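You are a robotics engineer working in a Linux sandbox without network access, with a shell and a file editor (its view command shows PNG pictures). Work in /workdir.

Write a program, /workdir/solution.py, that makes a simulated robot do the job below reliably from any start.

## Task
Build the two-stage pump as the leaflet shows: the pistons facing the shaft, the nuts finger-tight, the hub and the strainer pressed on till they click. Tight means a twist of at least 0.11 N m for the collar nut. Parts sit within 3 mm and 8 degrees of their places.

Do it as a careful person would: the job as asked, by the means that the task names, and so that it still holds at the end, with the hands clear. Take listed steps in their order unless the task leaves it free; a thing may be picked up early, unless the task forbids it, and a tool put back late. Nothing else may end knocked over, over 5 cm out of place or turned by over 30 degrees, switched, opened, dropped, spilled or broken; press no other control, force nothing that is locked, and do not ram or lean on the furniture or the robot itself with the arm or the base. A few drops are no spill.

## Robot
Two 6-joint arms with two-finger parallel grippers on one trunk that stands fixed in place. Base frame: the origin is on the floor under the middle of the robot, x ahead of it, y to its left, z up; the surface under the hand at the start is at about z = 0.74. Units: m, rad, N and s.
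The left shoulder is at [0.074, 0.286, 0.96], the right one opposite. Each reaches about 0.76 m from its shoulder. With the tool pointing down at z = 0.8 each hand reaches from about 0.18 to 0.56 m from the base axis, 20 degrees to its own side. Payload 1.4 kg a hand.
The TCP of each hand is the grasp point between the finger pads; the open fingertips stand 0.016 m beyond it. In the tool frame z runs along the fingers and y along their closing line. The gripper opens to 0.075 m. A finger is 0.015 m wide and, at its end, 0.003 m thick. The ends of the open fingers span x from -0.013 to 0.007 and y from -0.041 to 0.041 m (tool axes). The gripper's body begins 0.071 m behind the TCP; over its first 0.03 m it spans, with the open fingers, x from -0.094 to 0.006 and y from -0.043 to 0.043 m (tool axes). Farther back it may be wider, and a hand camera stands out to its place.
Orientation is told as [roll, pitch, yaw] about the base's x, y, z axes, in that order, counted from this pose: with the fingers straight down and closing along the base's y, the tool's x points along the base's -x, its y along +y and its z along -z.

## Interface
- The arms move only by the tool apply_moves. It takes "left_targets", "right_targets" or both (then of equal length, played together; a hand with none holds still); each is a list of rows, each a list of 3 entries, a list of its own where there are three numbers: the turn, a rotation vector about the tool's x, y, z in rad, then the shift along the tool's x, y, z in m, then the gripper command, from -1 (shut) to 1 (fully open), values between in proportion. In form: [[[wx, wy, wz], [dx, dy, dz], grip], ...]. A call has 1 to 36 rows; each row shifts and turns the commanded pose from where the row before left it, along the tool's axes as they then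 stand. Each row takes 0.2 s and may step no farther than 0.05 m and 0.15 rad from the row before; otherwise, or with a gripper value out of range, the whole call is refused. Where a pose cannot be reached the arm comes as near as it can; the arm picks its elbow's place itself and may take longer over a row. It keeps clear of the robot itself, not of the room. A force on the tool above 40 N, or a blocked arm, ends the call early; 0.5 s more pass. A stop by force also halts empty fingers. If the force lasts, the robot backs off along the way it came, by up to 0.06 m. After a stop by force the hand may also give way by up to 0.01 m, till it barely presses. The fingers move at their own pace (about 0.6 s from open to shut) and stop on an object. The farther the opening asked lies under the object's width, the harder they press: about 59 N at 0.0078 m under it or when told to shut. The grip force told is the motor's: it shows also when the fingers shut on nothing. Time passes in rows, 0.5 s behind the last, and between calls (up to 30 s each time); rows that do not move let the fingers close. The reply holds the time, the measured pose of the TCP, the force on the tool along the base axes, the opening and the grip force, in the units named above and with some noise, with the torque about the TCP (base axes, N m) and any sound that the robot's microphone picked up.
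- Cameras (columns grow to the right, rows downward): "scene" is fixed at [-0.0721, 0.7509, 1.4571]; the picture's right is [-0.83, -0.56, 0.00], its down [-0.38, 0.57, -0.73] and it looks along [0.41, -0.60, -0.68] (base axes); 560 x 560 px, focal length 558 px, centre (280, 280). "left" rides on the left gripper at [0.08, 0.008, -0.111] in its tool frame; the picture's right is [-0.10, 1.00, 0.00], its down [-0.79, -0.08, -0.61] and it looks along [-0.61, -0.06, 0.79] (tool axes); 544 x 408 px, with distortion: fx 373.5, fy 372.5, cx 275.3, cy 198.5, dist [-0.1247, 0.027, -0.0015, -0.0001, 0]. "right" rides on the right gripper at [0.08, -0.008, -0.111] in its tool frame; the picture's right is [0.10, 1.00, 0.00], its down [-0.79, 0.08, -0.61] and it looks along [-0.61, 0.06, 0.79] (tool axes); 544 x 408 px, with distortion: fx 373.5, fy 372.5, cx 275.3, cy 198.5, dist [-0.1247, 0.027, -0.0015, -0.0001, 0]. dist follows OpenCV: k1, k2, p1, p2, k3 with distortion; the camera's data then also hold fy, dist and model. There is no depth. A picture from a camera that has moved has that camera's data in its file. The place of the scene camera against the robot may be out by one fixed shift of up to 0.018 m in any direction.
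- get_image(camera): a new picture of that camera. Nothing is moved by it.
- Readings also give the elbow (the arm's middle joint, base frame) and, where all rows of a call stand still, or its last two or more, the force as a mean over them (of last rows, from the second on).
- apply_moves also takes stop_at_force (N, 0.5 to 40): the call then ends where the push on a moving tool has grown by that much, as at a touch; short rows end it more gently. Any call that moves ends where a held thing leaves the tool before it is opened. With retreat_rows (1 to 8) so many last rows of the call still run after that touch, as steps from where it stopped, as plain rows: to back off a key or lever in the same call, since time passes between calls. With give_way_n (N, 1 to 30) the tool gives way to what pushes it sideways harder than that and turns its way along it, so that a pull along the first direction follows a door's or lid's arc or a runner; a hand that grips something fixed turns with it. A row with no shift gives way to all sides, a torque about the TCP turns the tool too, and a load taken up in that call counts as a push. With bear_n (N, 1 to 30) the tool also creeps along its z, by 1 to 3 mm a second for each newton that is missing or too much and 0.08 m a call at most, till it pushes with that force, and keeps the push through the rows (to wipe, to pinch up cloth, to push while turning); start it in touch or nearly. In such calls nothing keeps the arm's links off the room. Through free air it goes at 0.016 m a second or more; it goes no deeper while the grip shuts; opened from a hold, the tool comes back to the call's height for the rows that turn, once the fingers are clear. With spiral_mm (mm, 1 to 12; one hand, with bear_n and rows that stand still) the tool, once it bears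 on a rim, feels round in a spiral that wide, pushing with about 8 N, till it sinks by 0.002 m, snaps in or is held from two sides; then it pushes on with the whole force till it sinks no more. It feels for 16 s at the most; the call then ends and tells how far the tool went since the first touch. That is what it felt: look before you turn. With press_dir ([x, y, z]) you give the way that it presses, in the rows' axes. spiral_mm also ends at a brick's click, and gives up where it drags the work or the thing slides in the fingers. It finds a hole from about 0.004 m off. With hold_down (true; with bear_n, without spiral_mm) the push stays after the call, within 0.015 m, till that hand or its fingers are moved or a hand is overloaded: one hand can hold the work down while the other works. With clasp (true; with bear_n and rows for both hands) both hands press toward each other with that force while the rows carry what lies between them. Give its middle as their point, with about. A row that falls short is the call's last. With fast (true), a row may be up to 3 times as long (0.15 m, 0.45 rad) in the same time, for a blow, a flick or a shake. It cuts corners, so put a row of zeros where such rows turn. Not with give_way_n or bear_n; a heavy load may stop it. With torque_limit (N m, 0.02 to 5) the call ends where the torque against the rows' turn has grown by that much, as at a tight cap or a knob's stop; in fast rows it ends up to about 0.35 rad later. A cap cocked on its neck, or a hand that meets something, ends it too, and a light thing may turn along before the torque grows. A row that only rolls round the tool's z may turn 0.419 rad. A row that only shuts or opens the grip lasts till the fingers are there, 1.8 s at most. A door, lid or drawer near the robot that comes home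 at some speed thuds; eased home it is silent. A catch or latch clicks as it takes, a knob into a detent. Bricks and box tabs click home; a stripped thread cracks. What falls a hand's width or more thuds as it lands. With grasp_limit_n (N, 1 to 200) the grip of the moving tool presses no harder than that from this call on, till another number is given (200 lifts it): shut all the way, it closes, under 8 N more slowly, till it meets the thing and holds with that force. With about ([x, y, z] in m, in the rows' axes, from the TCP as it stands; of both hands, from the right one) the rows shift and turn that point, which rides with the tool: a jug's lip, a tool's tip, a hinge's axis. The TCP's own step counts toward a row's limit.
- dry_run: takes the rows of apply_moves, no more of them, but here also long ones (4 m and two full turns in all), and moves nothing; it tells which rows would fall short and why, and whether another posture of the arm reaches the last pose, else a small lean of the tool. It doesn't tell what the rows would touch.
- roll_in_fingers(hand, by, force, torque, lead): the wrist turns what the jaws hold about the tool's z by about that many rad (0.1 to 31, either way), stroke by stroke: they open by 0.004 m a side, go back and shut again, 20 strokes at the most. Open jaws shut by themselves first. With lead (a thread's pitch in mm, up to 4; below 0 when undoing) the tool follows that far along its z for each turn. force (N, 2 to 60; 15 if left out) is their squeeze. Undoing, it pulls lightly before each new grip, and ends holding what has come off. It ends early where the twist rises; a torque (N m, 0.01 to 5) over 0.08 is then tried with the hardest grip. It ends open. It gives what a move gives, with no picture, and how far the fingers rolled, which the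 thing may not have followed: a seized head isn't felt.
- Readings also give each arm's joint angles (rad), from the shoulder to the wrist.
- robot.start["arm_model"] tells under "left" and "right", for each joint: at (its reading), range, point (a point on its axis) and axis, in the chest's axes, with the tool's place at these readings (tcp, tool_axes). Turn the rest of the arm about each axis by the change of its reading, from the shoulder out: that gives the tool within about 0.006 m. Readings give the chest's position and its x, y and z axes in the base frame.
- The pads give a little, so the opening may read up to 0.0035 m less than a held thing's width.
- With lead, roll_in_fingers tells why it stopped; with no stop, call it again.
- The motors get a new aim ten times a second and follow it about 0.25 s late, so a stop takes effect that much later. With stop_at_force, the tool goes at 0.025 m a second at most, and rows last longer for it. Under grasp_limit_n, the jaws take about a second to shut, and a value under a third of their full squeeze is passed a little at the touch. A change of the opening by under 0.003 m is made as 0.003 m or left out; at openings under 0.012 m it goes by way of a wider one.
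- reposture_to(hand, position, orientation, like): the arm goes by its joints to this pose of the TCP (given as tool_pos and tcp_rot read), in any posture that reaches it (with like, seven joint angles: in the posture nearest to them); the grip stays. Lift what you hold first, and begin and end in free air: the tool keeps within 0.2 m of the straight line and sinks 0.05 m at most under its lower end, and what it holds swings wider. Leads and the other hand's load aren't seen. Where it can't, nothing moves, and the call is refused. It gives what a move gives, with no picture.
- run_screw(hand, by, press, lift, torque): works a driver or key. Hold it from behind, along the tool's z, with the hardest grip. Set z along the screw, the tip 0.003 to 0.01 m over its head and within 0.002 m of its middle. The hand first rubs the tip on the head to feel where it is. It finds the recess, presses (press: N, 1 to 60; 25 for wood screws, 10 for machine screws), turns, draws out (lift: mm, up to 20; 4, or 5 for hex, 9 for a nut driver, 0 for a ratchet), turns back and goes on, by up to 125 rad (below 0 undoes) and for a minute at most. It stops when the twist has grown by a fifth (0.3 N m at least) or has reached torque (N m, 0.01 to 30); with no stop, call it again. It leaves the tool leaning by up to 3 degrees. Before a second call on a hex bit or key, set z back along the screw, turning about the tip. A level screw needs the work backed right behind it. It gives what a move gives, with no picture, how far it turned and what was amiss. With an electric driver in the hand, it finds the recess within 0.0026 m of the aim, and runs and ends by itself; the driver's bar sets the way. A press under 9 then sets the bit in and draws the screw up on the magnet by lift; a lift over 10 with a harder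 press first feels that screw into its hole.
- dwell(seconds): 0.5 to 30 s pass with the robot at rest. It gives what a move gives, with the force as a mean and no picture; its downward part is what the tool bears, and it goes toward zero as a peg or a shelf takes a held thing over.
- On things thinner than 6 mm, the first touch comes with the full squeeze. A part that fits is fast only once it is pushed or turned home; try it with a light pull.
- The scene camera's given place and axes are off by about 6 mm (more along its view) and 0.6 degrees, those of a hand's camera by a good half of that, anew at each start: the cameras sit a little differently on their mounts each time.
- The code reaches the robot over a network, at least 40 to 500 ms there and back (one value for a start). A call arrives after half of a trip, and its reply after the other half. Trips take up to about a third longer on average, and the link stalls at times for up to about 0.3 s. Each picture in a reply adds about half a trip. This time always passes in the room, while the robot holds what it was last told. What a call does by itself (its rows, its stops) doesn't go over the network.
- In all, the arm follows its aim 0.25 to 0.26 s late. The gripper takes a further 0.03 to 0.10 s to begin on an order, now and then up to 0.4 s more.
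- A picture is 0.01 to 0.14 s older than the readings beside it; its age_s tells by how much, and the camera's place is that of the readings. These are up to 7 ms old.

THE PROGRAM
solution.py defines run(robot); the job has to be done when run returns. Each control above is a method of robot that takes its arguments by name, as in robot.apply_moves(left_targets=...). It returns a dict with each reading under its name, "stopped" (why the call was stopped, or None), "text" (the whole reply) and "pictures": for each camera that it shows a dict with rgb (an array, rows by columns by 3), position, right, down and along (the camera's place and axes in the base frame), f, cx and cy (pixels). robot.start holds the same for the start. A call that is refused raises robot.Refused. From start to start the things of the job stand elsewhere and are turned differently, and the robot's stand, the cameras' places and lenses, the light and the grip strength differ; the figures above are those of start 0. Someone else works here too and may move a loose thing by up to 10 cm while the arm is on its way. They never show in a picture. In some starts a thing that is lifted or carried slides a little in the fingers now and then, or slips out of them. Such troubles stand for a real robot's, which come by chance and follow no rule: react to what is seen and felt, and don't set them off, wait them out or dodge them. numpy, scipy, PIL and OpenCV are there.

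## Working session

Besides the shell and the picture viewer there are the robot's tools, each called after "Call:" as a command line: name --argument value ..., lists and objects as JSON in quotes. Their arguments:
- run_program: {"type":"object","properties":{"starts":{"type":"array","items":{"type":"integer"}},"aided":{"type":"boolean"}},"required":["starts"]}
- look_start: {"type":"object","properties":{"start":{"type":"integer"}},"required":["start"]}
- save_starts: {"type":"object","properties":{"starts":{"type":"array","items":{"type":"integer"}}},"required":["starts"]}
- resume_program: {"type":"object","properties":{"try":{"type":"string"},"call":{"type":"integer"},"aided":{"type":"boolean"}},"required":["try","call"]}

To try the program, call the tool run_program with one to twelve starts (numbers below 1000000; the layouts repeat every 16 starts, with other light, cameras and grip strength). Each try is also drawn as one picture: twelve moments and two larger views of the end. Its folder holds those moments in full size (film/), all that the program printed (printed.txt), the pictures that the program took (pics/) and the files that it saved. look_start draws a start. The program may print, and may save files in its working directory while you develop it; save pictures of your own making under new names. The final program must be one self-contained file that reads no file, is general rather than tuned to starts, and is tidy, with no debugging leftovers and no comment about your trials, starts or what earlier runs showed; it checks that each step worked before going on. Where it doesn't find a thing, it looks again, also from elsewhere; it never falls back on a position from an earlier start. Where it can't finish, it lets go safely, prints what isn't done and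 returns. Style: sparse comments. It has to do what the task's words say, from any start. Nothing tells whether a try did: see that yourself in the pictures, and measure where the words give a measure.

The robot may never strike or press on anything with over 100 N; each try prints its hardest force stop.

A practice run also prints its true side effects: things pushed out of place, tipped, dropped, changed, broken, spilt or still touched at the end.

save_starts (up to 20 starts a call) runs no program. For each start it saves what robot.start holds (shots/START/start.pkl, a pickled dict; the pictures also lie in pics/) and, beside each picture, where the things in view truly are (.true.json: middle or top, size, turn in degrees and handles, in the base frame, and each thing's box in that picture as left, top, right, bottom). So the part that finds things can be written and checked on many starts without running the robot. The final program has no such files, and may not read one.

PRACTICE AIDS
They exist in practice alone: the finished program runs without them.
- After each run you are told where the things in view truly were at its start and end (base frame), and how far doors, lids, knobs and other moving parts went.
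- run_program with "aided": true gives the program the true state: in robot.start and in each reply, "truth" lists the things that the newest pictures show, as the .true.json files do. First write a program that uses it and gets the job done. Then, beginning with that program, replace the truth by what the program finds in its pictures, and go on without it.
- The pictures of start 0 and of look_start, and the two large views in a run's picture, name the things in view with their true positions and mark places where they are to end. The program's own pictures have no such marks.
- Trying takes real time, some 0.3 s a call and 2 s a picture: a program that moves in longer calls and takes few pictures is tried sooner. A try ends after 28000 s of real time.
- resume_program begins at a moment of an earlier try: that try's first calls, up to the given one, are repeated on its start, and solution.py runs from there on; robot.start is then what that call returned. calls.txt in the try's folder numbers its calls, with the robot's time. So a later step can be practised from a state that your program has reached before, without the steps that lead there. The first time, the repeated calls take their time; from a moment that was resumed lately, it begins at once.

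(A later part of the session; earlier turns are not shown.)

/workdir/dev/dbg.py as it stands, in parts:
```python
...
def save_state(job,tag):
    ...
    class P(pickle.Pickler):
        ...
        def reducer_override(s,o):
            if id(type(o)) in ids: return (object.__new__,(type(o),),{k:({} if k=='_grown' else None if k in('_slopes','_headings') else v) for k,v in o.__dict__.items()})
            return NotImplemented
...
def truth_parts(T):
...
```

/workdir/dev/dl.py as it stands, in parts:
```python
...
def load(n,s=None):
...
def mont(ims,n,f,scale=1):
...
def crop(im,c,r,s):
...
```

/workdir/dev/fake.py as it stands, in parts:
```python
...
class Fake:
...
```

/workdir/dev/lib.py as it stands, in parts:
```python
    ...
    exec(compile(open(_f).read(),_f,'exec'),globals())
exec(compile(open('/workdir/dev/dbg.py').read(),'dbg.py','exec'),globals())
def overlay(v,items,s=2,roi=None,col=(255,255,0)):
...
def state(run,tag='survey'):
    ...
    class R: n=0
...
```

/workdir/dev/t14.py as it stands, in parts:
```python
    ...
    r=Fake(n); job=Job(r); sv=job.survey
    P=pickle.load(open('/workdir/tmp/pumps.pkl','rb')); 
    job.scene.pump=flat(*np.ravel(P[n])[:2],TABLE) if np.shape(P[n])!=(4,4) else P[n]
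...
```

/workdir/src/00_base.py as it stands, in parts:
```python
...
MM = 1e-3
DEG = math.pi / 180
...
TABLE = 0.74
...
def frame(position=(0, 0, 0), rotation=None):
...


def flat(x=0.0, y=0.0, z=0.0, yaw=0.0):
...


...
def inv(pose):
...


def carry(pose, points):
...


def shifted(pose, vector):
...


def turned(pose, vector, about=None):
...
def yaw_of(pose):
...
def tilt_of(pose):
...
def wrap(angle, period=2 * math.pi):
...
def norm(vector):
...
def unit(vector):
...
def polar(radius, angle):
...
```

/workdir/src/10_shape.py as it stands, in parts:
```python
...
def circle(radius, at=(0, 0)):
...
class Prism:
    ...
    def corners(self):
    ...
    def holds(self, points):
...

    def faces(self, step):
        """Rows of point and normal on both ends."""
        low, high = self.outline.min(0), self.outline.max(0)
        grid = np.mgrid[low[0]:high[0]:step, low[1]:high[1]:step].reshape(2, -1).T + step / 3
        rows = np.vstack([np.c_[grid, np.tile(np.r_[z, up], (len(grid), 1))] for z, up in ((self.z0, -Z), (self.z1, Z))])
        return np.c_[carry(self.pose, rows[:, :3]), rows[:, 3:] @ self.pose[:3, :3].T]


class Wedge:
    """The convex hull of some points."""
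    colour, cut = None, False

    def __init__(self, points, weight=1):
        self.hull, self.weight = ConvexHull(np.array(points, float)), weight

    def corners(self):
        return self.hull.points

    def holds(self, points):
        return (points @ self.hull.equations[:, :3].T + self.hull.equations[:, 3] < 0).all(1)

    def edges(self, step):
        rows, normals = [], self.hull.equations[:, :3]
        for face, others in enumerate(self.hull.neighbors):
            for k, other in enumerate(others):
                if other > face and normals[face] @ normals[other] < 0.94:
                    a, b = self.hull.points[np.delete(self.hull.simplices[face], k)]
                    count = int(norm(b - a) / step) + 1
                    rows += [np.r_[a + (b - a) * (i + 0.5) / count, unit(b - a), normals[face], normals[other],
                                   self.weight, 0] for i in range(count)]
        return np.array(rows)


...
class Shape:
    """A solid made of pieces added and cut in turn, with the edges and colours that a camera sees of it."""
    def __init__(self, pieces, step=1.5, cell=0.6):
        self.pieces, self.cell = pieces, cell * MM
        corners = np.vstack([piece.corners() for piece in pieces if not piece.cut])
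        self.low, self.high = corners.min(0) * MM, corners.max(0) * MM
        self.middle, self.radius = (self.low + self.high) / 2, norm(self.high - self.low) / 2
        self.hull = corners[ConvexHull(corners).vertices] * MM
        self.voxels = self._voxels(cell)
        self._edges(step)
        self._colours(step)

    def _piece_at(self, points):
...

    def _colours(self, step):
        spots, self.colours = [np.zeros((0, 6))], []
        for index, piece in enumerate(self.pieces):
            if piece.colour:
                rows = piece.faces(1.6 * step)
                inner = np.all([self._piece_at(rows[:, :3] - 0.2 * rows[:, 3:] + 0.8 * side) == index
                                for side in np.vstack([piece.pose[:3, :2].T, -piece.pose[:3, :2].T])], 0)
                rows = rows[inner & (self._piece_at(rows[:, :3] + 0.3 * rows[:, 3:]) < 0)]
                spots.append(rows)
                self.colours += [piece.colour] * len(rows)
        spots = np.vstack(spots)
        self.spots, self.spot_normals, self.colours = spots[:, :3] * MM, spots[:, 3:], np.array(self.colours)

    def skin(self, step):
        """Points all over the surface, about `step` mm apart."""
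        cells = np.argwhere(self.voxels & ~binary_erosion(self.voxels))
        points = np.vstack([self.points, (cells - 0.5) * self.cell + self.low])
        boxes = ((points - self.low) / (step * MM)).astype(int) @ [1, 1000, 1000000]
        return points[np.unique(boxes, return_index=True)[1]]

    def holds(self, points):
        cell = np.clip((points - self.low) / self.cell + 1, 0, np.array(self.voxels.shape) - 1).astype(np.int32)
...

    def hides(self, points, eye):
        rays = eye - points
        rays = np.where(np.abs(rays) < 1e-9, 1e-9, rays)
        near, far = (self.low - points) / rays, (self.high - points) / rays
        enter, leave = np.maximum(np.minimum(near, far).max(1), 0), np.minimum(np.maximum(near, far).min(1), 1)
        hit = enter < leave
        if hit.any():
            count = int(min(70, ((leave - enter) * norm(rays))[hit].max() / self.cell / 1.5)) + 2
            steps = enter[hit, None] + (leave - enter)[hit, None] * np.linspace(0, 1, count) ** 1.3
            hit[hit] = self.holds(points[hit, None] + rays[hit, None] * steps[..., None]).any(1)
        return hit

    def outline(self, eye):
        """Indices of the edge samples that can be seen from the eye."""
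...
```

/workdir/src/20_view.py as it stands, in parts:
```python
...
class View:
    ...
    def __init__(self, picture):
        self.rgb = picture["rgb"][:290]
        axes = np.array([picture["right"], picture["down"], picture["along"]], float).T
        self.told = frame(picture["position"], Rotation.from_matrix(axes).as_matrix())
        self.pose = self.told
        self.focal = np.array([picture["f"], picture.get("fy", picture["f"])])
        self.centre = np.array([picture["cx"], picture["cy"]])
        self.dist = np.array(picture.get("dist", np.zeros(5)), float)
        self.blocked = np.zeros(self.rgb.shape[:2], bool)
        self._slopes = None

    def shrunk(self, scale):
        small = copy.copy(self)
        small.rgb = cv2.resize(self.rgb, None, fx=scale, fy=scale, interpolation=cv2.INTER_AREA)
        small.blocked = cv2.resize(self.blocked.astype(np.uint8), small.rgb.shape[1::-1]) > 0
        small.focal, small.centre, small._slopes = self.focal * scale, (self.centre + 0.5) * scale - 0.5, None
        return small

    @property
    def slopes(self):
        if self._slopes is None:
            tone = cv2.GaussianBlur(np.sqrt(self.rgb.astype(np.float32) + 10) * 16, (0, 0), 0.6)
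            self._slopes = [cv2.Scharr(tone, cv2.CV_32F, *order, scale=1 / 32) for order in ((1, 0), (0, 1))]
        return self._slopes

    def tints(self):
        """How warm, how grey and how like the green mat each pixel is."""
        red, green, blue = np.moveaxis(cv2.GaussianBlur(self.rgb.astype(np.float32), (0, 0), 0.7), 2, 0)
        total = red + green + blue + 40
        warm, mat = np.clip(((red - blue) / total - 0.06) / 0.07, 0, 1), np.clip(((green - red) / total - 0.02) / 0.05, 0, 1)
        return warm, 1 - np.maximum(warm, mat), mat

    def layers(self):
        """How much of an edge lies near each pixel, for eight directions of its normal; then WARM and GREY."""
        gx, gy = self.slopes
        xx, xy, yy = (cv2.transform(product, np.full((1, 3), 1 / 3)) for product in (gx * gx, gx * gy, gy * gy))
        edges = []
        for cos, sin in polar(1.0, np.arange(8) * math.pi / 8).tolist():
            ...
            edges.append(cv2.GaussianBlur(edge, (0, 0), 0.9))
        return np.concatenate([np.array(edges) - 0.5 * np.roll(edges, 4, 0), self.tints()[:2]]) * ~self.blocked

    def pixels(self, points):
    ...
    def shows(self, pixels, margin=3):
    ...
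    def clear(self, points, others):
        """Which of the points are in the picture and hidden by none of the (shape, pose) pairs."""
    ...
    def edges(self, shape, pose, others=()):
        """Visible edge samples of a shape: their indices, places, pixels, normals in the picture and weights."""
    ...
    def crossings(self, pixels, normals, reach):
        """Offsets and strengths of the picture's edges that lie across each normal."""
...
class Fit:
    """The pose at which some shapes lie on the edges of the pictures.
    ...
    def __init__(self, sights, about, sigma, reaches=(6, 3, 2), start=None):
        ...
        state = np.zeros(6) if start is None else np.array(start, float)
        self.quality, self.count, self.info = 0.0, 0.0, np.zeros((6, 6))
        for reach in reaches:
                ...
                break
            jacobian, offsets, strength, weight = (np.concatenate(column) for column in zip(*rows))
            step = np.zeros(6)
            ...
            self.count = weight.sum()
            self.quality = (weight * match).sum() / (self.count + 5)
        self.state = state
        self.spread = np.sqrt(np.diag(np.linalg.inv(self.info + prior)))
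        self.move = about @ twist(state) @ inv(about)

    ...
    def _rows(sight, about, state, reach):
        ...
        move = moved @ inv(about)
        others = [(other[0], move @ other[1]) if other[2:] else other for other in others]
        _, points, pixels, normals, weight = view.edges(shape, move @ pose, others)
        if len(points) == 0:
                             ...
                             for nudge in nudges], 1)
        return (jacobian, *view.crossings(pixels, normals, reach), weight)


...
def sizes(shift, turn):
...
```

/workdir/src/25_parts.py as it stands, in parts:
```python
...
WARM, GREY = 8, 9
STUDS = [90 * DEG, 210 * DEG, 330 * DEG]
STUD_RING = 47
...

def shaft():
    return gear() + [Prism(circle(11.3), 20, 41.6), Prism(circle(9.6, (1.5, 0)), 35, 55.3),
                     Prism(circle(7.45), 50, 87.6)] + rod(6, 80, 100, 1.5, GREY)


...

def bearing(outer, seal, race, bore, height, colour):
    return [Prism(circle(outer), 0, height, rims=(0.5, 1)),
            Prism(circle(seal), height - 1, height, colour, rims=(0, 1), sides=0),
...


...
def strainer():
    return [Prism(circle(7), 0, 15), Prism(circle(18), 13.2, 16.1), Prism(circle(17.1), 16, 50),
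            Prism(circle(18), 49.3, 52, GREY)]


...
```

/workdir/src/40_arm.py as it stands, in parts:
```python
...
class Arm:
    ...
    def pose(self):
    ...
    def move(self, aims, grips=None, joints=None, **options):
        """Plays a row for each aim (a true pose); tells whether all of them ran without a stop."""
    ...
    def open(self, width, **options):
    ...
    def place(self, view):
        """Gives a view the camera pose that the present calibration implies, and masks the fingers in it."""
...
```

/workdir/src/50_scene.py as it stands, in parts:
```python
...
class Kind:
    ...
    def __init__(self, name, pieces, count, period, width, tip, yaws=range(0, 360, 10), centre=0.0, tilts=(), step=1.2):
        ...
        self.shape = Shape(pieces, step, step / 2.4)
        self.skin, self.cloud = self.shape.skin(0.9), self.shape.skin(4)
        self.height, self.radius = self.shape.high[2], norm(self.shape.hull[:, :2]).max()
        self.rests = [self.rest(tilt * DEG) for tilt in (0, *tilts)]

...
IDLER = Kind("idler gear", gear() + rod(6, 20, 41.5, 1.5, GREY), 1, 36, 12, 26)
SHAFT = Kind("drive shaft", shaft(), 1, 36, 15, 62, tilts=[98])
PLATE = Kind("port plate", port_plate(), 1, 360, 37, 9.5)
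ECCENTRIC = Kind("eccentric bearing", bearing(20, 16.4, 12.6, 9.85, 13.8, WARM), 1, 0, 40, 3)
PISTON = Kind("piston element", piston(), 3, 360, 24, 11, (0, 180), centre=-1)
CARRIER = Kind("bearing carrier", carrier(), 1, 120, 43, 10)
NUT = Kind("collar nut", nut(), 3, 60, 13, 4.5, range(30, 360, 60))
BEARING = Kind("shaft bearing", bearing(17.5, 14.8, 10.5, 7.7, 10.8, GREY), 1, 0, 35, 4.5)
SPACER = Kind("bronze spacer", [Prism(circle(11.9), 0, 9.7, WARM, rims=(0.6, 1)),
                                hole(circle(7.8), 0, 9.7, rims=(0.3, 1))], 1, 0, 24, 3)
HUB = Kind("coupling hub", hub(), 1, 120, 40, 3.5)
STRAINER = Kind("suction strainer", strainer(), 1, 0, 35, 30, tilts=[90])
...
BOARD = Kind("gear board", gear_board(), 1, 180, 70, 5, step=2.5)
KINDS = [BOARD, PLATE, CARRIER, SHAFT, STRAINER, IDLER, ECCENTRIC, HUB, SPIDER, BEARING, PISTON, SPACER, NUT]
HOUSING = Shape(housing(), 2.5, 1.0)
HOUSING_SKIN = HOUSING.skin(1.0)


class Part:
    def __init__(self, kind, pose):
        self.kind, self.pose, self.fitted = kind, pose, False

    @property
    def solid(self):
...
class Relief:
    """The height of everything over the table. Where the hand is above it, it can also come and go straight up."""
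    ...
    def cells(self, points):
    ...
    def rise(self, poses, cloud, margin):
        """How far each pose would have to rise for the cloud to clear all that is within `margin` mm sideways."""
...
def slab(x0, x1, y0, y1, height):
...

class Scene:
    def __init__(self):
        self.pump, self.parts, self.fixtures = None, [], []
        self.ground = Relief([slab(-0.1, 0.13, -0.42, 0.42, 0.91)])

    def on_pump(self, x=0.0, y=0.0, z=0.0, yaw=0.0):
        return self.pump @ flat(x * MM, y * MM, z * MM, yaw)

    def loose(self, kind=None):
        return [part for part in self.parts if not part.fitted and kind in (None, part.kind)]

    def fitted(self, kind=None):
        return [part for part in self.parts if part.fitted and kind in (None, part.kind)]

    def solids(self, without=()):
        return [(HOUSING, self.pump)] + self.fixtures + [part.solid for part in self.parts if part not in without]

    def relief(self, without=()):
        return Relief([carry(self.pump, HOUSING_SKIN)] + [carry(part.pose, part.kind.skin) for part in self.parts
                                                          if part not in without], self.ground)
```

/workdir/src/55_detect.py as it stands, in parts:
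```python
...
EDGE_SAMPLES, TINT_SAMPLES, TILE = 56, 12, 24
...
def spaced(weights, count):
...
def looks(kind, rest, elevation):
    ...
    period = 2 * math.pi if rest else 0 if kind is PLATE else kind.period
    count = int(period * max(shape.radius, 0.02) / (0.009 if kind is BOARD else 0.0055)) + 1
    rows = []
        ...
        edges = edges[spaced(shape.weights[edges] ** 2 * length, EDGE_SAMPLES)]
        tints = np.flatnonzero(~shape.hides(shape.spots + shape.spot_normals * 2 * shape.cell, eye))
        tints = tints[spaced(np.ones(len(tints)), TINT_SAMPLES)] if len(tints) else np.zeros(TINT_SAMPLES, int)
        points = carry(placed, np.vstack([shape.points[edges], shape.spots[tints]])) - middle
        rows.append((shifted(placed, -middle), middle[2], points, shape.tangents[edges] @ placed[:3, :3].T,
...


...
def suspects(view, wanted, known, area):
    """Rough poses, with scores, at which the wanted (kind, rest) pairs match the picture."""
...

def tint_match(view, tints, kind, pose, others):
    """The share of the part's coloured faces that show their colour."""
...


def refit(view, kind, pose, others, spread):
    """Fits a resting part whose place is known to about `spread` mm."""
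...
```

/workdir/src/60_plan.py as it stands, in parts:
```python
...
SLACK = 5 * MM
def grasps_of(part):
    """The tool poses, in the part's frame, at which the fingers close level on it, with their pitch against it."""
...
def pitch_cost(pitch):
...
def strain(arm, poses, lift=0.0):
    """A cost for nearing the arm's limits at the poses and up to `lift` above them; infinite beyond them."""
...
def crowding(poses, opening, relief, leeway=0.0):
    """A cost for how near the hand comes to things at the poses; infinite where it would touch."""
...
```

```bash
cd /workdir/dev; cat > t16.py <<'E'
from fake import *
P=pickle.load(open('/workdir/tmp/pumps.pkl','rb'))
A=lambda step:np.arange(0,360,step)*DEG
for n in sorted(range(16),key=lambda n:-np.ravel(P[n])[0])[:8]:
    r=Fake(n); arms=[Arm(r,s) for s in('left','right')]; sc=Scene(); sc.pump=flat(*np.ravel(P[n])[:2],TABLE); O=sc.on_pump
    steps=[(IDLER,[O(0,-30,21,a) for a in A(30)],0),(SHAFT,[O(0,0,21,a) for a in A(36)],0),(PLATE,[O(0,0,45.8)],0),(ECCENTRIC,[O(1.5,0,63.6)],0)]
    steps+=[(PISTON,[O(*polar(47,a),52.8,a)],0) for a in STUDS]+[(CARRIER,[O(0,0,78.7,a) for a in A(120)],0)]+[(NUT,[O(*polar(47,s),86,a) for a in A(10)[:6]],0) for s in STUDS]
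    steps+=[(BEARING,[O(0,0,86.3)],.009),(SPACER,[O(0,0,97.2)],0),(HUB,[O(0,0,107,a) for a in A(30)[:4]],0),(STRAINER,[O(-88,0,32.6)],0)]
    out=[]
    for k,goals,lee in steps:
        part=Part(k,goals[0]); G,pit=grasps_of(part); rel=sc.relief(); goals=np.array(goals); entry=rel.rise(goals,k.cloud,14); best=(99,)
        if k is NUT: keep=np.arange(len(G))%6==0; G,pit=G[keep],pit[keep]; goals=np.array([goals[0]@flat(yaw=a) for a in A(15)]); entry=np.repeat(entry[0],24)
        for a in arms:
            w,g=(i.ravel() for i in np.meshgrid(range(len(G)),range(len(goals)))); poses=goals[g]@G[w]
            c=strain(a,poses,entry[g]+.014)+pitch_cost(pit[w]); ok=np.argsort(c)[:200]; ok=ok[np.isfinite(c[ok])]
            if len(ok):
                t=c[ok]+crowding(poses[ok],k.width+1.6*SLACK,rel,lee); i=ok[t.argmin()]
                best=min(best,(t.min(),a.side[0],round(pit[w[i]]/DEG)))
        out.append('%s %s'%(k.name.split()[-1][:3],'%.1f%s%d'%best if len(best)>1 else 'NONE')); part.fitted=True; sc.parts.append(part)
    print(n,np.ravel(P[n])[:2].round(2),', '.join(out))
E
python t16.py
```

```text
12 [ 1. -0.] gea NONE, sha NONE, pla NONE, bea NONE, ele NONE, ele NONE, ele NONE, car NONE, nut NONE, nut NONE, nut NONE, bea NONE, spa NONE, hub NONE, str NONE
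2 [1. 0.] gea NONE, sha NONE, pla NONE, bea NONE, ele NONE, ele NONE, ele NONE, car NONE, nut NONE, nut NONE, nut NONE, bea NONE, spa NONE, hub NONE, str NONE
6 [ 1. -0.] gea NONE, sha NONE, pla NONE, bea NONE, ele NONE, ele NONE, ele NONE, car NONE, nut NONE, nut NONE, nut NONE, bea NONE, spa NONE, hub NONE, str NONE
9 [ 1. -0.] gea NONE, sha NONE, pla NONE, bea NONE, ele NONE, ele NONE, ele NONE, car NONE, nut NONE, nut NONE, nut NONE, bea NONE, spa NONE, hub NONE, str NONE
5 [1. 0.] gea NONE, sha NONE, pla NONE, bea NONE, ele NONE, ele NONE, ele NONE, car NONE, nut NONE, nut NONE, nut NONE, bea NONE, spa NONE, hub NONE, str NONE
15 [ 1. -0.] gea NONE, sha NONE, pla NONE, bea NONE, ele NONE, ele NONE, ele NONE, car NONE, nut NONE, nut NONE, nut NONE, bea NONE, spa NONE, hub NONE, str NONE
8 [ 1. -0.] gea NONE, sha NONE, pla NONE, bea NONE, ele NONE, ele NONE, ele NONE, car NONE, nut NONE, nut NONE, nut NONE, bea NONE, spa NONE, hub NONE, str NONE
4 [ 1. -0.] gea NONE, sha NONE, pla NONE, bea NONE, ele NONE, ele NONE, ele NONE, car NONE, nut NONE, nut NONE, nut NONE, bea NONE, spa NONE, hub NONE, str NONE
```

```bash
cd /workdir/dev; sed -i 's/^P=pickle.load(open(.*/P=pickle.load(open("\/workdir\/tmp\/pumps.pkl","rb")); P={n:P[n][:2,3] for n in range(16)}/' t16.py; python t16.py
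```

```text
8 [0.51 0.15] gea 0.2l8, sha 0.4l8, pla 0.9l16, bea 0.7l16, ele 0.4l0, ele 0.2l8, ele 1.0l16, car 0.6l16, nut 0.8l8, nut 0.9l0, nut 1.6l-12, bea 0.6l8, spa 0.8l8, hub 0.6l8, str 0.2l8
10 [0.51 0.05] gea 0.8l16, sha 0.7l16, pla 1.3l16, bea 1.1l16, ele 1.0l16, ele 0.9l16, ele 1.9l24, car 1.0l16, nut 1.4l16, nut 1.4l8, nut 2.6l24, bea 0.9l16, spa 1.1l16, hub 0.9l16, str 0.2l8
6 [0.51 0.05] gea 0.6l16, sha 0.6l16, pla 1.1l16, bea 0.9l16, ele 0.9l16, ele 0.8l16, ele 1.6l24, car 0.8l16, nut 0.8l8, nut 0.8l8, nut 2.3l24, bea 0.7l16, spa 0.8l16, hub 0.6l16, str 0.2l8
7 [ 0.5  -0.07] gea 0.2r8, sha 0.6r16, pla 0.8r16, bea 0.7r16, ele 1.6r24, ele 0.2r8, ele 1.6r24, car 0.6r16, nut 1.6r16, nut 0.4r8, nut 1.9r16, bea 0.6r16, spa 0.8r16, hub 0.6r16, str 0.1r0
12 [ 0.49 -0.01] gea 0.7r0, sha 1.2r16, pla 1.6r24, bea 1.4r24, ele 1.1l16, ele 0.3r8, ele NONE, car 1.4r24, nut 0.9l16, nut 0.4r8, nut 1.7r24, bea 1.4r24, spa 1.6r24, hub 1.4r24, str 0.1r0
0 [0.47 0.09] gea 0.2l8, sha 0.2l8, pla 0.6l8, bea 0.3l8, ele 0.3l8, ele 0.3l8, ele 0.6l16, car 0.4l8, nut 0.4l8, nut 0.3l0, nut 0.9l16, bea 0.3l8, spa 0.5l8, hub 0.3l8, str 0.2l8
2 [0.47 0.04] gea 0.6l8, sha 0.6l8, pla 0.9l16, bea 0.7l16, ele 0.3l8, ele 0.4l8, ele 1.4l24, car 0.6l16, nut 1.0l8, nut 1.0l8, nut 2.2l24, bea 0.6l16, spa 0.8l16, hub 0.6l16, str 0.1r0
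15 [ 0.46 -0.05] gea 0.1r0, sha 0.4r8, pla 0.9r16, bea 0.7r16, ele 0.8l16, ele 0.2r8, ele 0.8r16, car 0.6r16, nut 1.4l16, nut 0.9r0, nut 1.4r16, bea 0.6r8, spa 0.8r8, hub 0.6r8, str 0.1r0
```

```bash
cd /workdir/dev; cat > t17.py <<'E'
from lib import *
ims=[]
for run,rest in (('013_start9',1),('013_start7',0)):
  j=state(run); V=j.survey.views; sc=j.scene; c=[]
  q=[p for p in truth_parts(j.truth) if p.kind is STRAINER][0]
  for v in sorted(V,key=lambda v:norm(v.pose[:3,3]-q.middle)):
    v.rgb=v.rgb[:290]; v.arm.place(v)
    if not v.shows(v.pixels(q.middle),30): continue
    known=[(HOUSING,sc.pump)]
    for s,k,r,p in suspects(v,[(STRAINER,rest)],known,lambda p:norm(p-q.middle)<.03)[:1]:
        f=refit(v,k,p,known,2); p=f.move@p; m=v.pixels(carry(p,k.shape.middle)); print(f.quality,norm(v.pose[:3,3]-q.middle))
        c.append((crop(v.rgb,m,60,3),overlay(v,[(k.shape,p,known)],3,(m,60))))
    if len(c)==2+rest: break
  ims+=c
mont([a for a,b in ims]+[b for a,b in ims],len(ims),'../tmp/v.png',.9)
E
python t17.py
```

```text
0.4216075467375118 0.28455801143128884
0.43327650792105393 0.2952948547249606
0.3943150248327852 0.3161221677628402
0.5029094319703195 0.31933327965149627
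0.5011579394314449 0.33623627297039593
```

View /workdir/tmp/v.png

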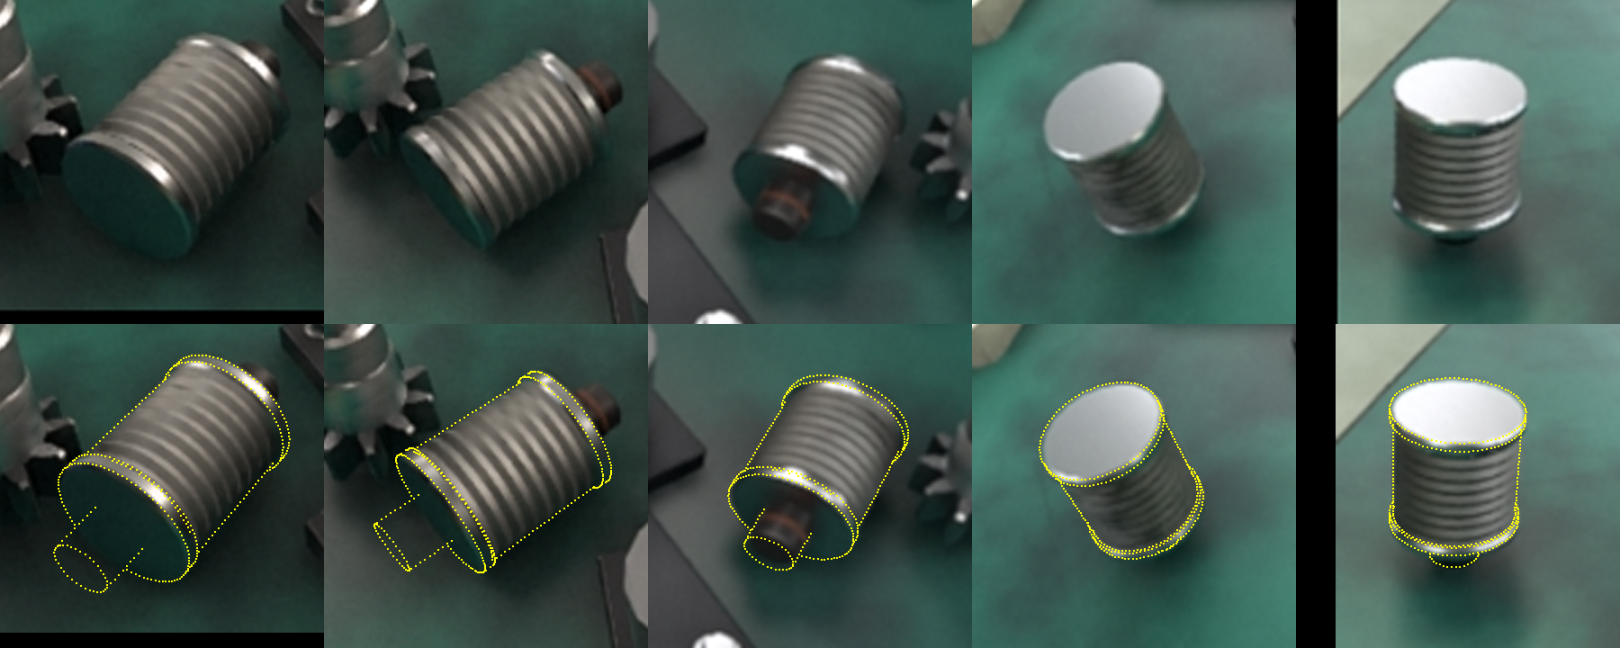

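```bash
cd /workdir; python - <<'E'
s=open('src/10_shape.py').read()
a=s.index("    def faces(self, step):"); b=s.index("class Wedge")
s=s[:a]+'''    def faces(self, step):
        """Rows of point and normal on both ends and, if the prism is round, on its side."""
        low, high = self.outline.min(0), self.outline.max(0)
        grid = np.mgrid[low[0]:high[0]:step, low[1]:high[1]:step].reshape(2, -1).T + step / 3
        grid = grid[np.all([self.holds(carry(self.pose, np.c_[grid + side, np.full(len(grid), self.z1 - 0.05)]))
                            for side in polar(0.8, np.arange(4) * math.pi / 2)], 0)]
        rows = [np.c_[grid, np.tile(np.r_[z, up], (len(grid), 1))] for z, up in ((self.z0, -Z), (self.z1, Z))]
        if len(self.outline) == 48:
            ring = self.outline[::2]
            rows += [np.c_[ring, np.full(24, z), unit(ring - ring.mean(0)), np.zeros(24)]
                     for z in np.arange(self.z0 + step, self.z1 - step / 2, step)]
        rows = np.vstack(rows)
        return np.c_[carry(self.pose, rows[:, :3]), rows[:, 3:] @ self.pose[:3, :3].T]


'''+s[b:]
a=s.index("    def _colours(self, step):"); b=s.index("    def skin(self")
s=s[:a]+'''    def _colours(self, step):
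        spots = [np.zeros((0, 8))]
        for index, piece in enumerate(self.pieces):
            if piece.colour:
                rows = piece.faces(1.6 * step)
                inner = np.all([self._piece_at(rows[:, :3] - rows[:, 3:] * (0.2 + np.abs(rows[:, 3:] @ side) * 0.8)[:, None]
                                               + 0.8 * side) == index for side in (X, Y, -X, -Y)], 0)
                rows = rows[inner & (self._piece_at(rows[:, :3] + 0.3 * rows[:, 3:]) < 0)]
                spots.append(np.c_[rows, np.tile([index, piece.colour], (len(rows), 1))])
        spots = np.vstack(spots)
        self.spots, self.spot_normals = spots[:, :3] * MM, spots[:, 3:6]
        self.patches, self.colours = spots[:, 6:].astype(int).T

    def true_colours(self, eye, up):
        """Indices of the spots that are seen from the eye and don't mirror the ground."""
        rays = unit(eye - self.spots)
        facing = (rays * self.spot_normals).sum(1)
        index = np.flatnonzero((facing > 0.25) & ((2 * facing[:, None] * self.spot_normals - rays) @ up > 0.1))
        return index[~self.hides(self.spots[index] + self.spot_normals[index] * 2 * self.cell, eye)]

'''+s[b:]
open('src/10_shape.py','w').write(s)

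s=open('src/25_parts.py').read()
s=s.replace('''    return [Prism(circle(7), 0, 15), Prism(circle(18), 13.2, 16.1), Prism(circle(17.1), 16, 50),''','''    return [Prism(circle(7), 0, 15, GREY), Prism(circle(18), 13.2, 16.1), Prism(circle(17.1), 16, 50, GREY),''')
s=s.replace("Prism(circle(11.3), 20, 41.6), Prism(circle(9.6, (1.5, 0)), 35, 55.3),","Prism(circle(11.3), 20, 41.6), eccentric(),").replace("Prism(circle(7.45), 50, 87.6)","Prism(circle(7.45), 50, 87.6, GREY)")
s=s.replace('''def shaft():''','''def eccentric():
    return Prism(circle(9.6, (1.5, 0)), 35, 55.3)


def shaft():''')
s=s.replace('''def bearing(''','''def plate_holes():
    return [Prism(circle(6.45, (0, -30)), 5, 7, rims=(0, 1), sides=0)] + [
        Prism(circle(4.45, polar(STUD_RING, angle)), 5, 7, rims=(0, 1), sides=0) for angle in STUDS]


def bearing(''')
s=s.replace('''Prism(circle(outer), 0, height, rims=(0.5, 1)),''','''Prism(circle(outer), 0, height, GREY, rims=(0.5, 1)),''')
open('src/25_parts.py','w').write(s)

s=open('src/20_view.py').read()
s=s.replace("self.quality, self.count, self.info = 0.0, 0.0, np.zeros((6, 6))","self.quality, self.weakest, self.count, self.info = 0.0, 0.0, 0.0, np.zeros((6, 6))")
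s=s.replace("jacobian, offsets, strength, weight = (np","jacobian, offsets, strength, weight, normals = (np")
s=s.replace('''            self.quality = (weight * match).sum() / (self.count + 5)
''','''            self.quality = (weight * match).sum() / (self.count + 5)
            shares = weight * (polar(1.0, np.arange(6) * math.pi / 6) @ normals.T) ** 4
            self.weakest = (shares @ match / (shares.sum(1) + 2)).min()
''')
s=s.replace("*view.crossings(pixels, normals, reach), weight)","*view.crossings(pixels, normals, reach), weight, normals)")
s=s.replace("        others = [(other[0], move @ other[1]) if other[2:] else other for other in others]\n","")
s=s.replace('''        self._slopes = None

    def shrunk''','''        self._slopes = self._tints = None

    def shrunk''')
s=s.replace('''small.focal, small.centre, small._slopes = self.focal * scale, (self.centre + 0.5) * scale - 0.5, None
''','''small.focal, small.centre = self.focal * scale, (self.centre + 0.5) * scale - 0.5
        small._slopes = small._tints = None
''')
a=s.index("    def tints(self):"); b=s.index("    def layers(self)")
s=s[:a]+'''    @property
    def tints(self):
        """How WARM and how GREY each pixel is; the green mat is neither."""
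        if self._tints is None:
            red, green, blue = np.moveaxis(cv2.GaussianBlur(self.rgb.astype(np.float32), (0, 0), 0.7), 2, 0)
            total = red + green + blue + 40
            warm = np.clip(((red - blue) / total - 0.06) / 0.07, 0, 1)
            mat = np.clip(((green - red) / total - 0.02) / 0.05, 0, 1)
            self._tints = np.array([warm, 1 - np.maximum(warm, mat)])
        return self._tints

'''+s[b:]
s=s.replace("self.tints()[:2]","self.tints")
open('src/20_view.py','w').write(s)

s=open('src/55_detect.py').read()
s=s.replace('''        tints = np.flatnonzero(~shape.hides(shape.spots + shape.spot_normals * 2 * shape.cell, eye))
        tints = tints[spaced(np.ones(len(tints)), TINT_SAMPLES)] if len(tints) else np.zeros(TINT_SAMPLES, int)
''','''        tints = shape.true_colours(eye, placed[2, :3])
        tints = tints if len(tints) else np.array([0])
        tints = tints[spaced(np.bincount(shape.patches[tints])[shape.patches[tints]] ** -0.7, TINT_SAMPLES)]
''')
s=s.replace("count = int(period * max(shape.radius, 0.02) / (0.009 if kind is BOARD else 0.0055)) + 1","count = int(period * max(shape.radius, 0.02) / (0.0055 if period < math.pi else 0.008)) + 1")
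s=s[:s.index("def tint_match")]+'''def tint_match(view, kind, pose, others):
    """How well the part's coloured faces show their colours; the worst face counts most."""
    shape = kind.shape
    index = shape.true_colours(carry(inv(pose), view.pose[:3, 3]), pose[2, :3])
    index = index[view.clear(carry(pose, shape.spots[index] + shape.spot_normals[index] * 1.5 * MM), others)]
    columns, rows = view.pixels(carry(pose, shape.spots[index])).T.round().astype(int)
    shown = view.tints[shape.colours[index] - WARM, rows % view.rgb.shape[0], columns % view.rgb.shape[1]]
    patches = shape.patches[index]
    return min([(shown[patches == patch].sum() + 3) / ((patches == patch).sum() + 3) for patch in set(patches)] + [1])


def refit(view, kind, pose, others, spread):
    """Fits a resting part whose place is known to about `spread` mm."""
    middle = carry(pose, kind.shape.middle)
    if tilt_of(pose) < 0.5:
        sigma = sizes((spread, spread, 2), (0, 0, 6 if kind.period and kind is not PLATE else 0))
    else:
        sigma = sizes((spread, spread, 3), 4)
    far = 2.6 * spread * MM * view.focal[0] / norm(middle - view.pose[:3, 3])
    return Fit([(view, kind.shape, pose, others)], frame(middle), sigma, [reach for reach in (12, 7, 4) if reach < far] + [3, 2])


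def spin_scores(view, marks, poses, others):
    """How much of the marks is seen in the picture, for each of their poses."""
    scores = []
    for pose in poses:
        _, _, pixels, normals, weight = view.edges(marks, pose, others)
        offsets, strength = view.crossings(pixels, normals, 2) if len(weight) else (np.zeros((0, 1)), 0)
        scores.append(weight @ ((strength * np.exp(-0.5 * offsets ** 2)).max(1) - 0.15))
    return np.array(scores)


def spin_plate(view, part, others):
    """Turns the port plate's model till its holes lie on those in the pictures."""
    yaws, level = np.arange(120) * 3 * DEG, part.pose @ flat(yaw=-yaw_of(part.pose))
    boss = [(PLATE_BOSS, part.pose)]
    part.spins = 0.7 * part.spins + spin_scores(view, PLATE_HOLES, [level @ flat(yaw=yaw) for yaw in yaws], others + boss)
    part.pose = level @ flat(yaw=yaws[part.spins.argmax()])
    part.pose = Fit([(view, PLATE_HOLES, part.pose, others + boss)], part.pose, sizes(0, (0, 0, 2)), (3, 2)).move @ part.pose


def sightings(view, scene, wanted):
    """The parts that a picture shows, the surest first."""
    known, found, eye = scene.fixed(), [], view.pose[:3, 3]
    for _, kind, _, rough in suspects(view, wanted, known, scene.in_reach):
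        middle = carry(rough, kind.shape.middle)
        for pose in [rough] + [turned(rough, Z * math.pi, middle)] * (tilt_of(rough) > 1 and kind is STRAINER):
            for placed in scene.footings(kind, pose, eye):
                fit = refit(view, kind, placed, known, 2)
                part = Part(kind, fit.move @ placed)
                part.lift, part.range = fit.state[2], norm(middle - eye)
                part.belief = (min(fit.quality, fit.weakest + 0.12) - 0.25) * math.sqrt(min(fit.count, 500)) / 5
                if part.belief > 0.25:
                    part.belief *= min(1, 1.4 * tint_match(view, kind, part.pose, known)) ** 2
                    found += [part] * bool(part.belief > 0.25)
    kept = []
    for part in sorted(found, key=lambda part: -part.belief):
        cloud = carry(part.pose, part.kind.cloud)
        outlines = [cv2.convexHull(view.pixels(carry(other.pose, other.kind.shape.hull)).astype(np.float32))
                    for other in kept if other.kind is not BOARD or part.kind is BOARD or part.middle[2] < TABLE + 0.02]
        samples = view.pixels(cloud[::max(1, len(cloud) // 40)]).tolist()
        if np.mean([any(cv2.pointPolygonTest(outline, sample, False) > 0 for outline in outlines) for sample in samples]) < 0.45:
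            kept.append(part)
    return kept


def take_stock(view, scene, close=False):
    """Updates the loose parts by a picture; a close one is trusted over what was known. Returns those it shows."""
    wanted = [(kind, rest) for kind in KINDS if len(scene.fitted(kind)) < kind.count for rest in range(len(kind.rests))]
    seen, shifts = [], []
    for new in sightings(view, scene, wanted):
        new.pose = shifted(new.pose, -Z * new.lift * new.upright)
        twins = [part for part in scene.guesses if part.kind is new.kind and part not in seen and not part.fitted
                 and norm(part.middle - new.middle) < 0.018 and part.pose[:3, 2] @ new.pose[:3, 2] > 0.9]
        part = twins[0] if twins else new
        if twins:
            shifts.append(new.middle - part.middle)
            if new.range < part.range or close and new.range < 0.3:
                part.pose = new.pose if part.kind is not PLATE else new.pose @ flat(yaw=yaw_of(inv(new.pose) @ part.pose))
                part.range = new.range
            part.belief, part.lift = min(part.belief + new.belief, 5), new.lift
        else:
            scene.guesses.append(new)
        if part.kind is PLATE:
            new.spins = part.spins
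            spin_plate(view, new, scene.fixed())
            part.spins, part.pose = new.spins, part.pose @ flat(yaw=yaw_of(inv(part.pose) @ new.pose))
        seen.append(part)
    for part in [part for part in scene.guesses if not part.fitted and part not in seen]:
        if close and shifts and norm(part.middle - view.tool[:3, 3]) < 0.16 and not scene.by_pump(part):
            part.pose = shifted(part.pose, np.median(shifts, 0) * [1, 1, 0])
        others = scene.solids([part] + [other for other in scene.parts if other not in seen and not other.fitted
                                        and norm(other.middle - part.middle) < 0.02])
        if norm(part.middle - view.pose[:3, 3]) < 0.36 and view.clear(carry(part.pose, part.kind.crown), others).mean() > 0.85:
            if refit(view, part.kind, part.pose, others, 3).quality < 0.35:
                part.belief = part.belief * 0.4 - 0.3
    scene.sort_out()
    return seen
'''
open('src/55_detect.py','w').write(s)

s=open('src/50_scene.py').read()
s=s.replace('''        self.rests = [''','''        self.crown = self.cloud[self.cloud[:, 2] > 0.4 * self.height]
        self.rests = [''')
s=s.replace('''HOUSING_SKIN = HOUSING.skin(1.0)
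''','''HOUSING_SKIN = HOUSING.skin(1.0)
PLATE_HOLES, PLATE_BOSS = Shape(plate_holes()), Shape([Prism(circle(18.4), 7, 17.6)])
THROW = Shape([eccentric()], 1.0)
''')
s=s.replace('''        self.kind, self.pose, self.fitted = kind, pose, False
''','''        self.kind, self.pose, self.fitted = kind, pose, False
        self.belief, self.range, self.lift, self.spins = 5.0, 0.0, 0.0, 0.0
''')
s=s[:s.index("class Scene:")]+'''class Scene:
    """The pump and the parts. `guesses` holds all that was ever sighted, `parts` the likeliest set of them."""

    def __init__(self):
        self.pump, self.guesses, self.parts = None, [], []
        self.ground = Relief([slab(-0.1, 0.13, -0.42, 0.42, 0.91)])
        self.floor = self.ground

    def on_pump(self, x=0.0, y=0.0, z=0.0, yaw=0.0):
        return self.pump @ flat(x * MM, y * MM, z * MM, yaw)

    def by_pump(self, part):
        return (np.abs(carry(inv(self.pump), part.middle)[:2]) < 0.125).all()

    @staticmethod
    def in_reach(spot):
        return 0.16 < spot[0] < 0.73 and abs(spot[1]) < 0.62

    def loose(self, kind=None):
        return [part for part in self.parts if not part.fitted and kind in (None, part.kind)]

    def fitted(self, kind=None):
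        return [part for part in self.parts if part.fitted and kind in (None, part.kind)]

    def missing(self):
        return [kind for kind in KINDS if sum(part.kind is kind and part.belief > 0.8 for part in self.parts) < kind.count]

    def fixed(self):
        return [(HOUSING, self.pump)] + [part.solid for part in self.fitted()]

    def solids(self, without=()):
        return [(HOUSING, self.pump)] + [part.solid for part in self.parts if part not in without]

    def sort_out(self):
        self.guesses, self.parts = [part for part in self.guesses if part.belief > 0], []
        for part in sorted(self.guesses, key=lambda part: -part.belief - 10 * part.fitted):
            inside = any(other.kind.shape.envelops(carry(inv(other.pose) @ part.pose, part.kind.cloud)).mean() > 0.25
                         for other in self.loose() if norm(other.middle - part.middle) < 0.12)
            if part.fitted or not inside and sum(other.kind is part.kind for other in self.parts) < part.kind.count:
                self.parts.append(part)
        self.floor = self.relief([part for part in self.loose() if part.kind is not BOARD])

    def footings(self, kind, pose, eye):
        """The poses along the line of sight at which the part would rest on something."""
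        middle, floor = carry(pose, kind.shape.middle), self.ground if kind is BOARD else self.floor
        foot = carry(pose, kind.shape.hull)[:, 2].min()
        slide = (eye - middle) / (eye - middle)[2]
        heights = floor.heights[floor.cells(middle + slide * (TABLE - foot + np.arange(0, 0.1, 0.002))[:, None])]
        for level in np.unique(heights.round(3)):
            placed = shifted(pose, slide * (level - foot))
            cloud = carry(placed, kind.cloud)
            sunk = floor.heights[floor.cells(cloud)] - cloud[:, 2] > 0.004
            if abs(floor.heights[floor.cells(carry(placed, kind.shape.middle))] - level) < 0.001 and sunk.mean() < 0.1:
                yield placed

    def relief(self, without=()):
        return Relief([carry(self.pump, HOUSING_SKIN)] + [carry(part.pose, part.kind.skin) for part in self.parts
                                                          if part not in without], self.ground)
'''
s=s.replace("self.shape.skin(0.9)","self.shape.skin(0.75 * step)")
open('src/50_scene.py','w').write(s)
s=open('src/10_shape.py').read()
s=s.replace("        self.hull = corners[ConvexHull(corners).vertices] * MM\n","        hull = ConvexHull(corners * MM)\n        self.hull, self.bounds = hull.points[hull.vertices], np.unique(hull.equations.round(5), axis=0)\n")
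s=s.replace("    def hides(self, points, eye):","""    def envelops(self, points):
        return (points @ self.bounds[:, :3].T + self.bounds[:, 3] < -MM).all(1)

    def hides(self, points, eye):""")
open('src/10_shape.py','w').write(s)
s=open('dev/dbg.py').read().replace("('_slopes','_headings')","('_slopes','_tints')"); open('dev/dbg.py','w').write(s)
E
cat >> dev/lib.py <<'E'
def score_scene(sc,truth,verbose=True):
    TP=truth_parts([t for t in truth if t['name']!='gear board']); pairs=[]
    for q in TP:
        c=[(norm((p.middle-q.middle)[:2]),i) for i,p in enumerate(sc.parts) if p.kind is q.kind]
        if c and min(c)[0]<.04: pairs.append((q,sc.parts[min(c)[1]]))
        else: print('MISSING',q.kind.name,q.middle)
    a=np.array([q.middle[:2] for q,p in pairs]); b=np.array([p.middle[:2] for q,p in pairs]); u,_,vt=np.linalg.svd((b-b.mean(0)).T@(a-a.mean(0))); R=u@vt
    e=(b-b.mean(0))-(a-a.mean(0))@R.T; th=math.atan2(R[1,0],R[0,0]); out=[]
    for (q,p),d in zip(pairs,e):
        dy=wrap(yaw_of(p.pose)-yaw_of(q.pose)-th,q.kind.period)/DEG if q.kind.period and q.upright else math.acos(np.clip(p.pose[:3,2]@q.pose[:3,2],-1,1))/DEG
        out.append('%s b%.1f e%.0f z%.0f y%.0f'%(q.kind.name.split()[-1][:4],p.belief,norm(d)*1e3,(p.middle-q.middle)[2]*1e3,dy))
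    if verbose: print(' | '.join(out))
    print('extra',[(p.kind.name,round(p.belief,1),p.middle.round(2)) for p in sc.guesses if p not in [b for a,b in pairs]])
E
cat > dev/t18.py <<'E'
from lib import *
for run in sys.argv[1:]:
  j=state(run); V=j.survey.views; P=j.scene.pump; sc=Scene(); sc.pump=P; sc.sort_out(); t=time.time()
  for i,v in enumerate(V):
    if i<22 and i%3: continue
    v.rgb=v.rgb[:290]; v._tints=None; v.arm.place(v)
    f=Fit([(v,HOUSING,sc.pump,())],frame(v.tool[:3,3]),sizes(4,.7),(10,5,3,2))
    if f.quality>.45 and f.count>60: v.pose=inv(f.move)@v.pose
    take_stock(v,sc); v._slopes=None
    if not sc.missing() and t>0: print('complete after',i,time.time()-t); t=-t
  print(run,time.time()-abs(t)); score_scene(sc,j.truth)
E
cd dev; python t18.py 013_start7 013_start9 2>&1 | tail -20 | cut -c1-900
```

```text
complete after 44 34.18557810783386
013_start7 37.9142382144928
shaf b5.0 e0 z0 y0 | gear b5.0 e1 z0 y-0 | plat b5.0 e2 z0 y1 | bear b5.0 e1 z0 y0 | elem b5.0 e2 z0 y1 | elem b4.8 e3 z0 y1 | elem b4.4 e0 z0 y-0 | carr b5.0 e2 z0 y-0 | bear b5.0 e2 z0 y0 | spac b4.9 e2 z0 y0 | spid b5.0 e3 z0 y1 | nut b3.1 e4 z0 y-2 | nut b5.0 e0 z0 y3 | nut b3.7 e3 z0 y-2 | hub b5.0 e3 z0 y-0 | stra b5.0 e1 z0 y0
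extra [('gear board', 5, array([0.49, 0.14, 0.75])), ('bronze spacer', np.float64(0.6), array([0.39, 0.27, 0.74])), ('suction strainer', np.float64(0.5), array([0.37, 0.28, 0.77]))]
complete after 39 23.621633768081665
013_start9 28.804689168930054
shaf b2.0 e1 z0 y0 | gear b2.1 e3 z0 y-0 | plat b5.0 e3 z0 y0 | bear b5.0 e2 z0 y0 | elem b4.5 e1 z0 y0 | elem b5.0 e1 z0 y1 | elem b4.3 e2 z0 y1 | carr b5.0 e14 z0 y0 | bear b5.0 e0 z0 y0 | spac b3.8 e1 z0 y0 | spid b5.0 e2 z0 y-0 | nut b3.6 e2 z0 y-16 | nut b3.9 e2 z0 y-1 | nut b3.9 e3 z0 y-4 | hub b5.0 e2 z0 y0 | stra b3.7 e1 z-1 y3
extra [('gear board', 5, array([0.44, 0.28, 0.75])), ('suction strainer', np.float64(0.6), array([0.69, 0.04, 0.76])), ('bearing carrier', np.float64(1.8), array([0.6 , 0.43, 0.75])), ('gear board', np.float64(0.6), array([0.17, 0.54, 0.75])), ('gear board', np.float64(0.5), array([0.39, 0.28, 0.75]))]
```

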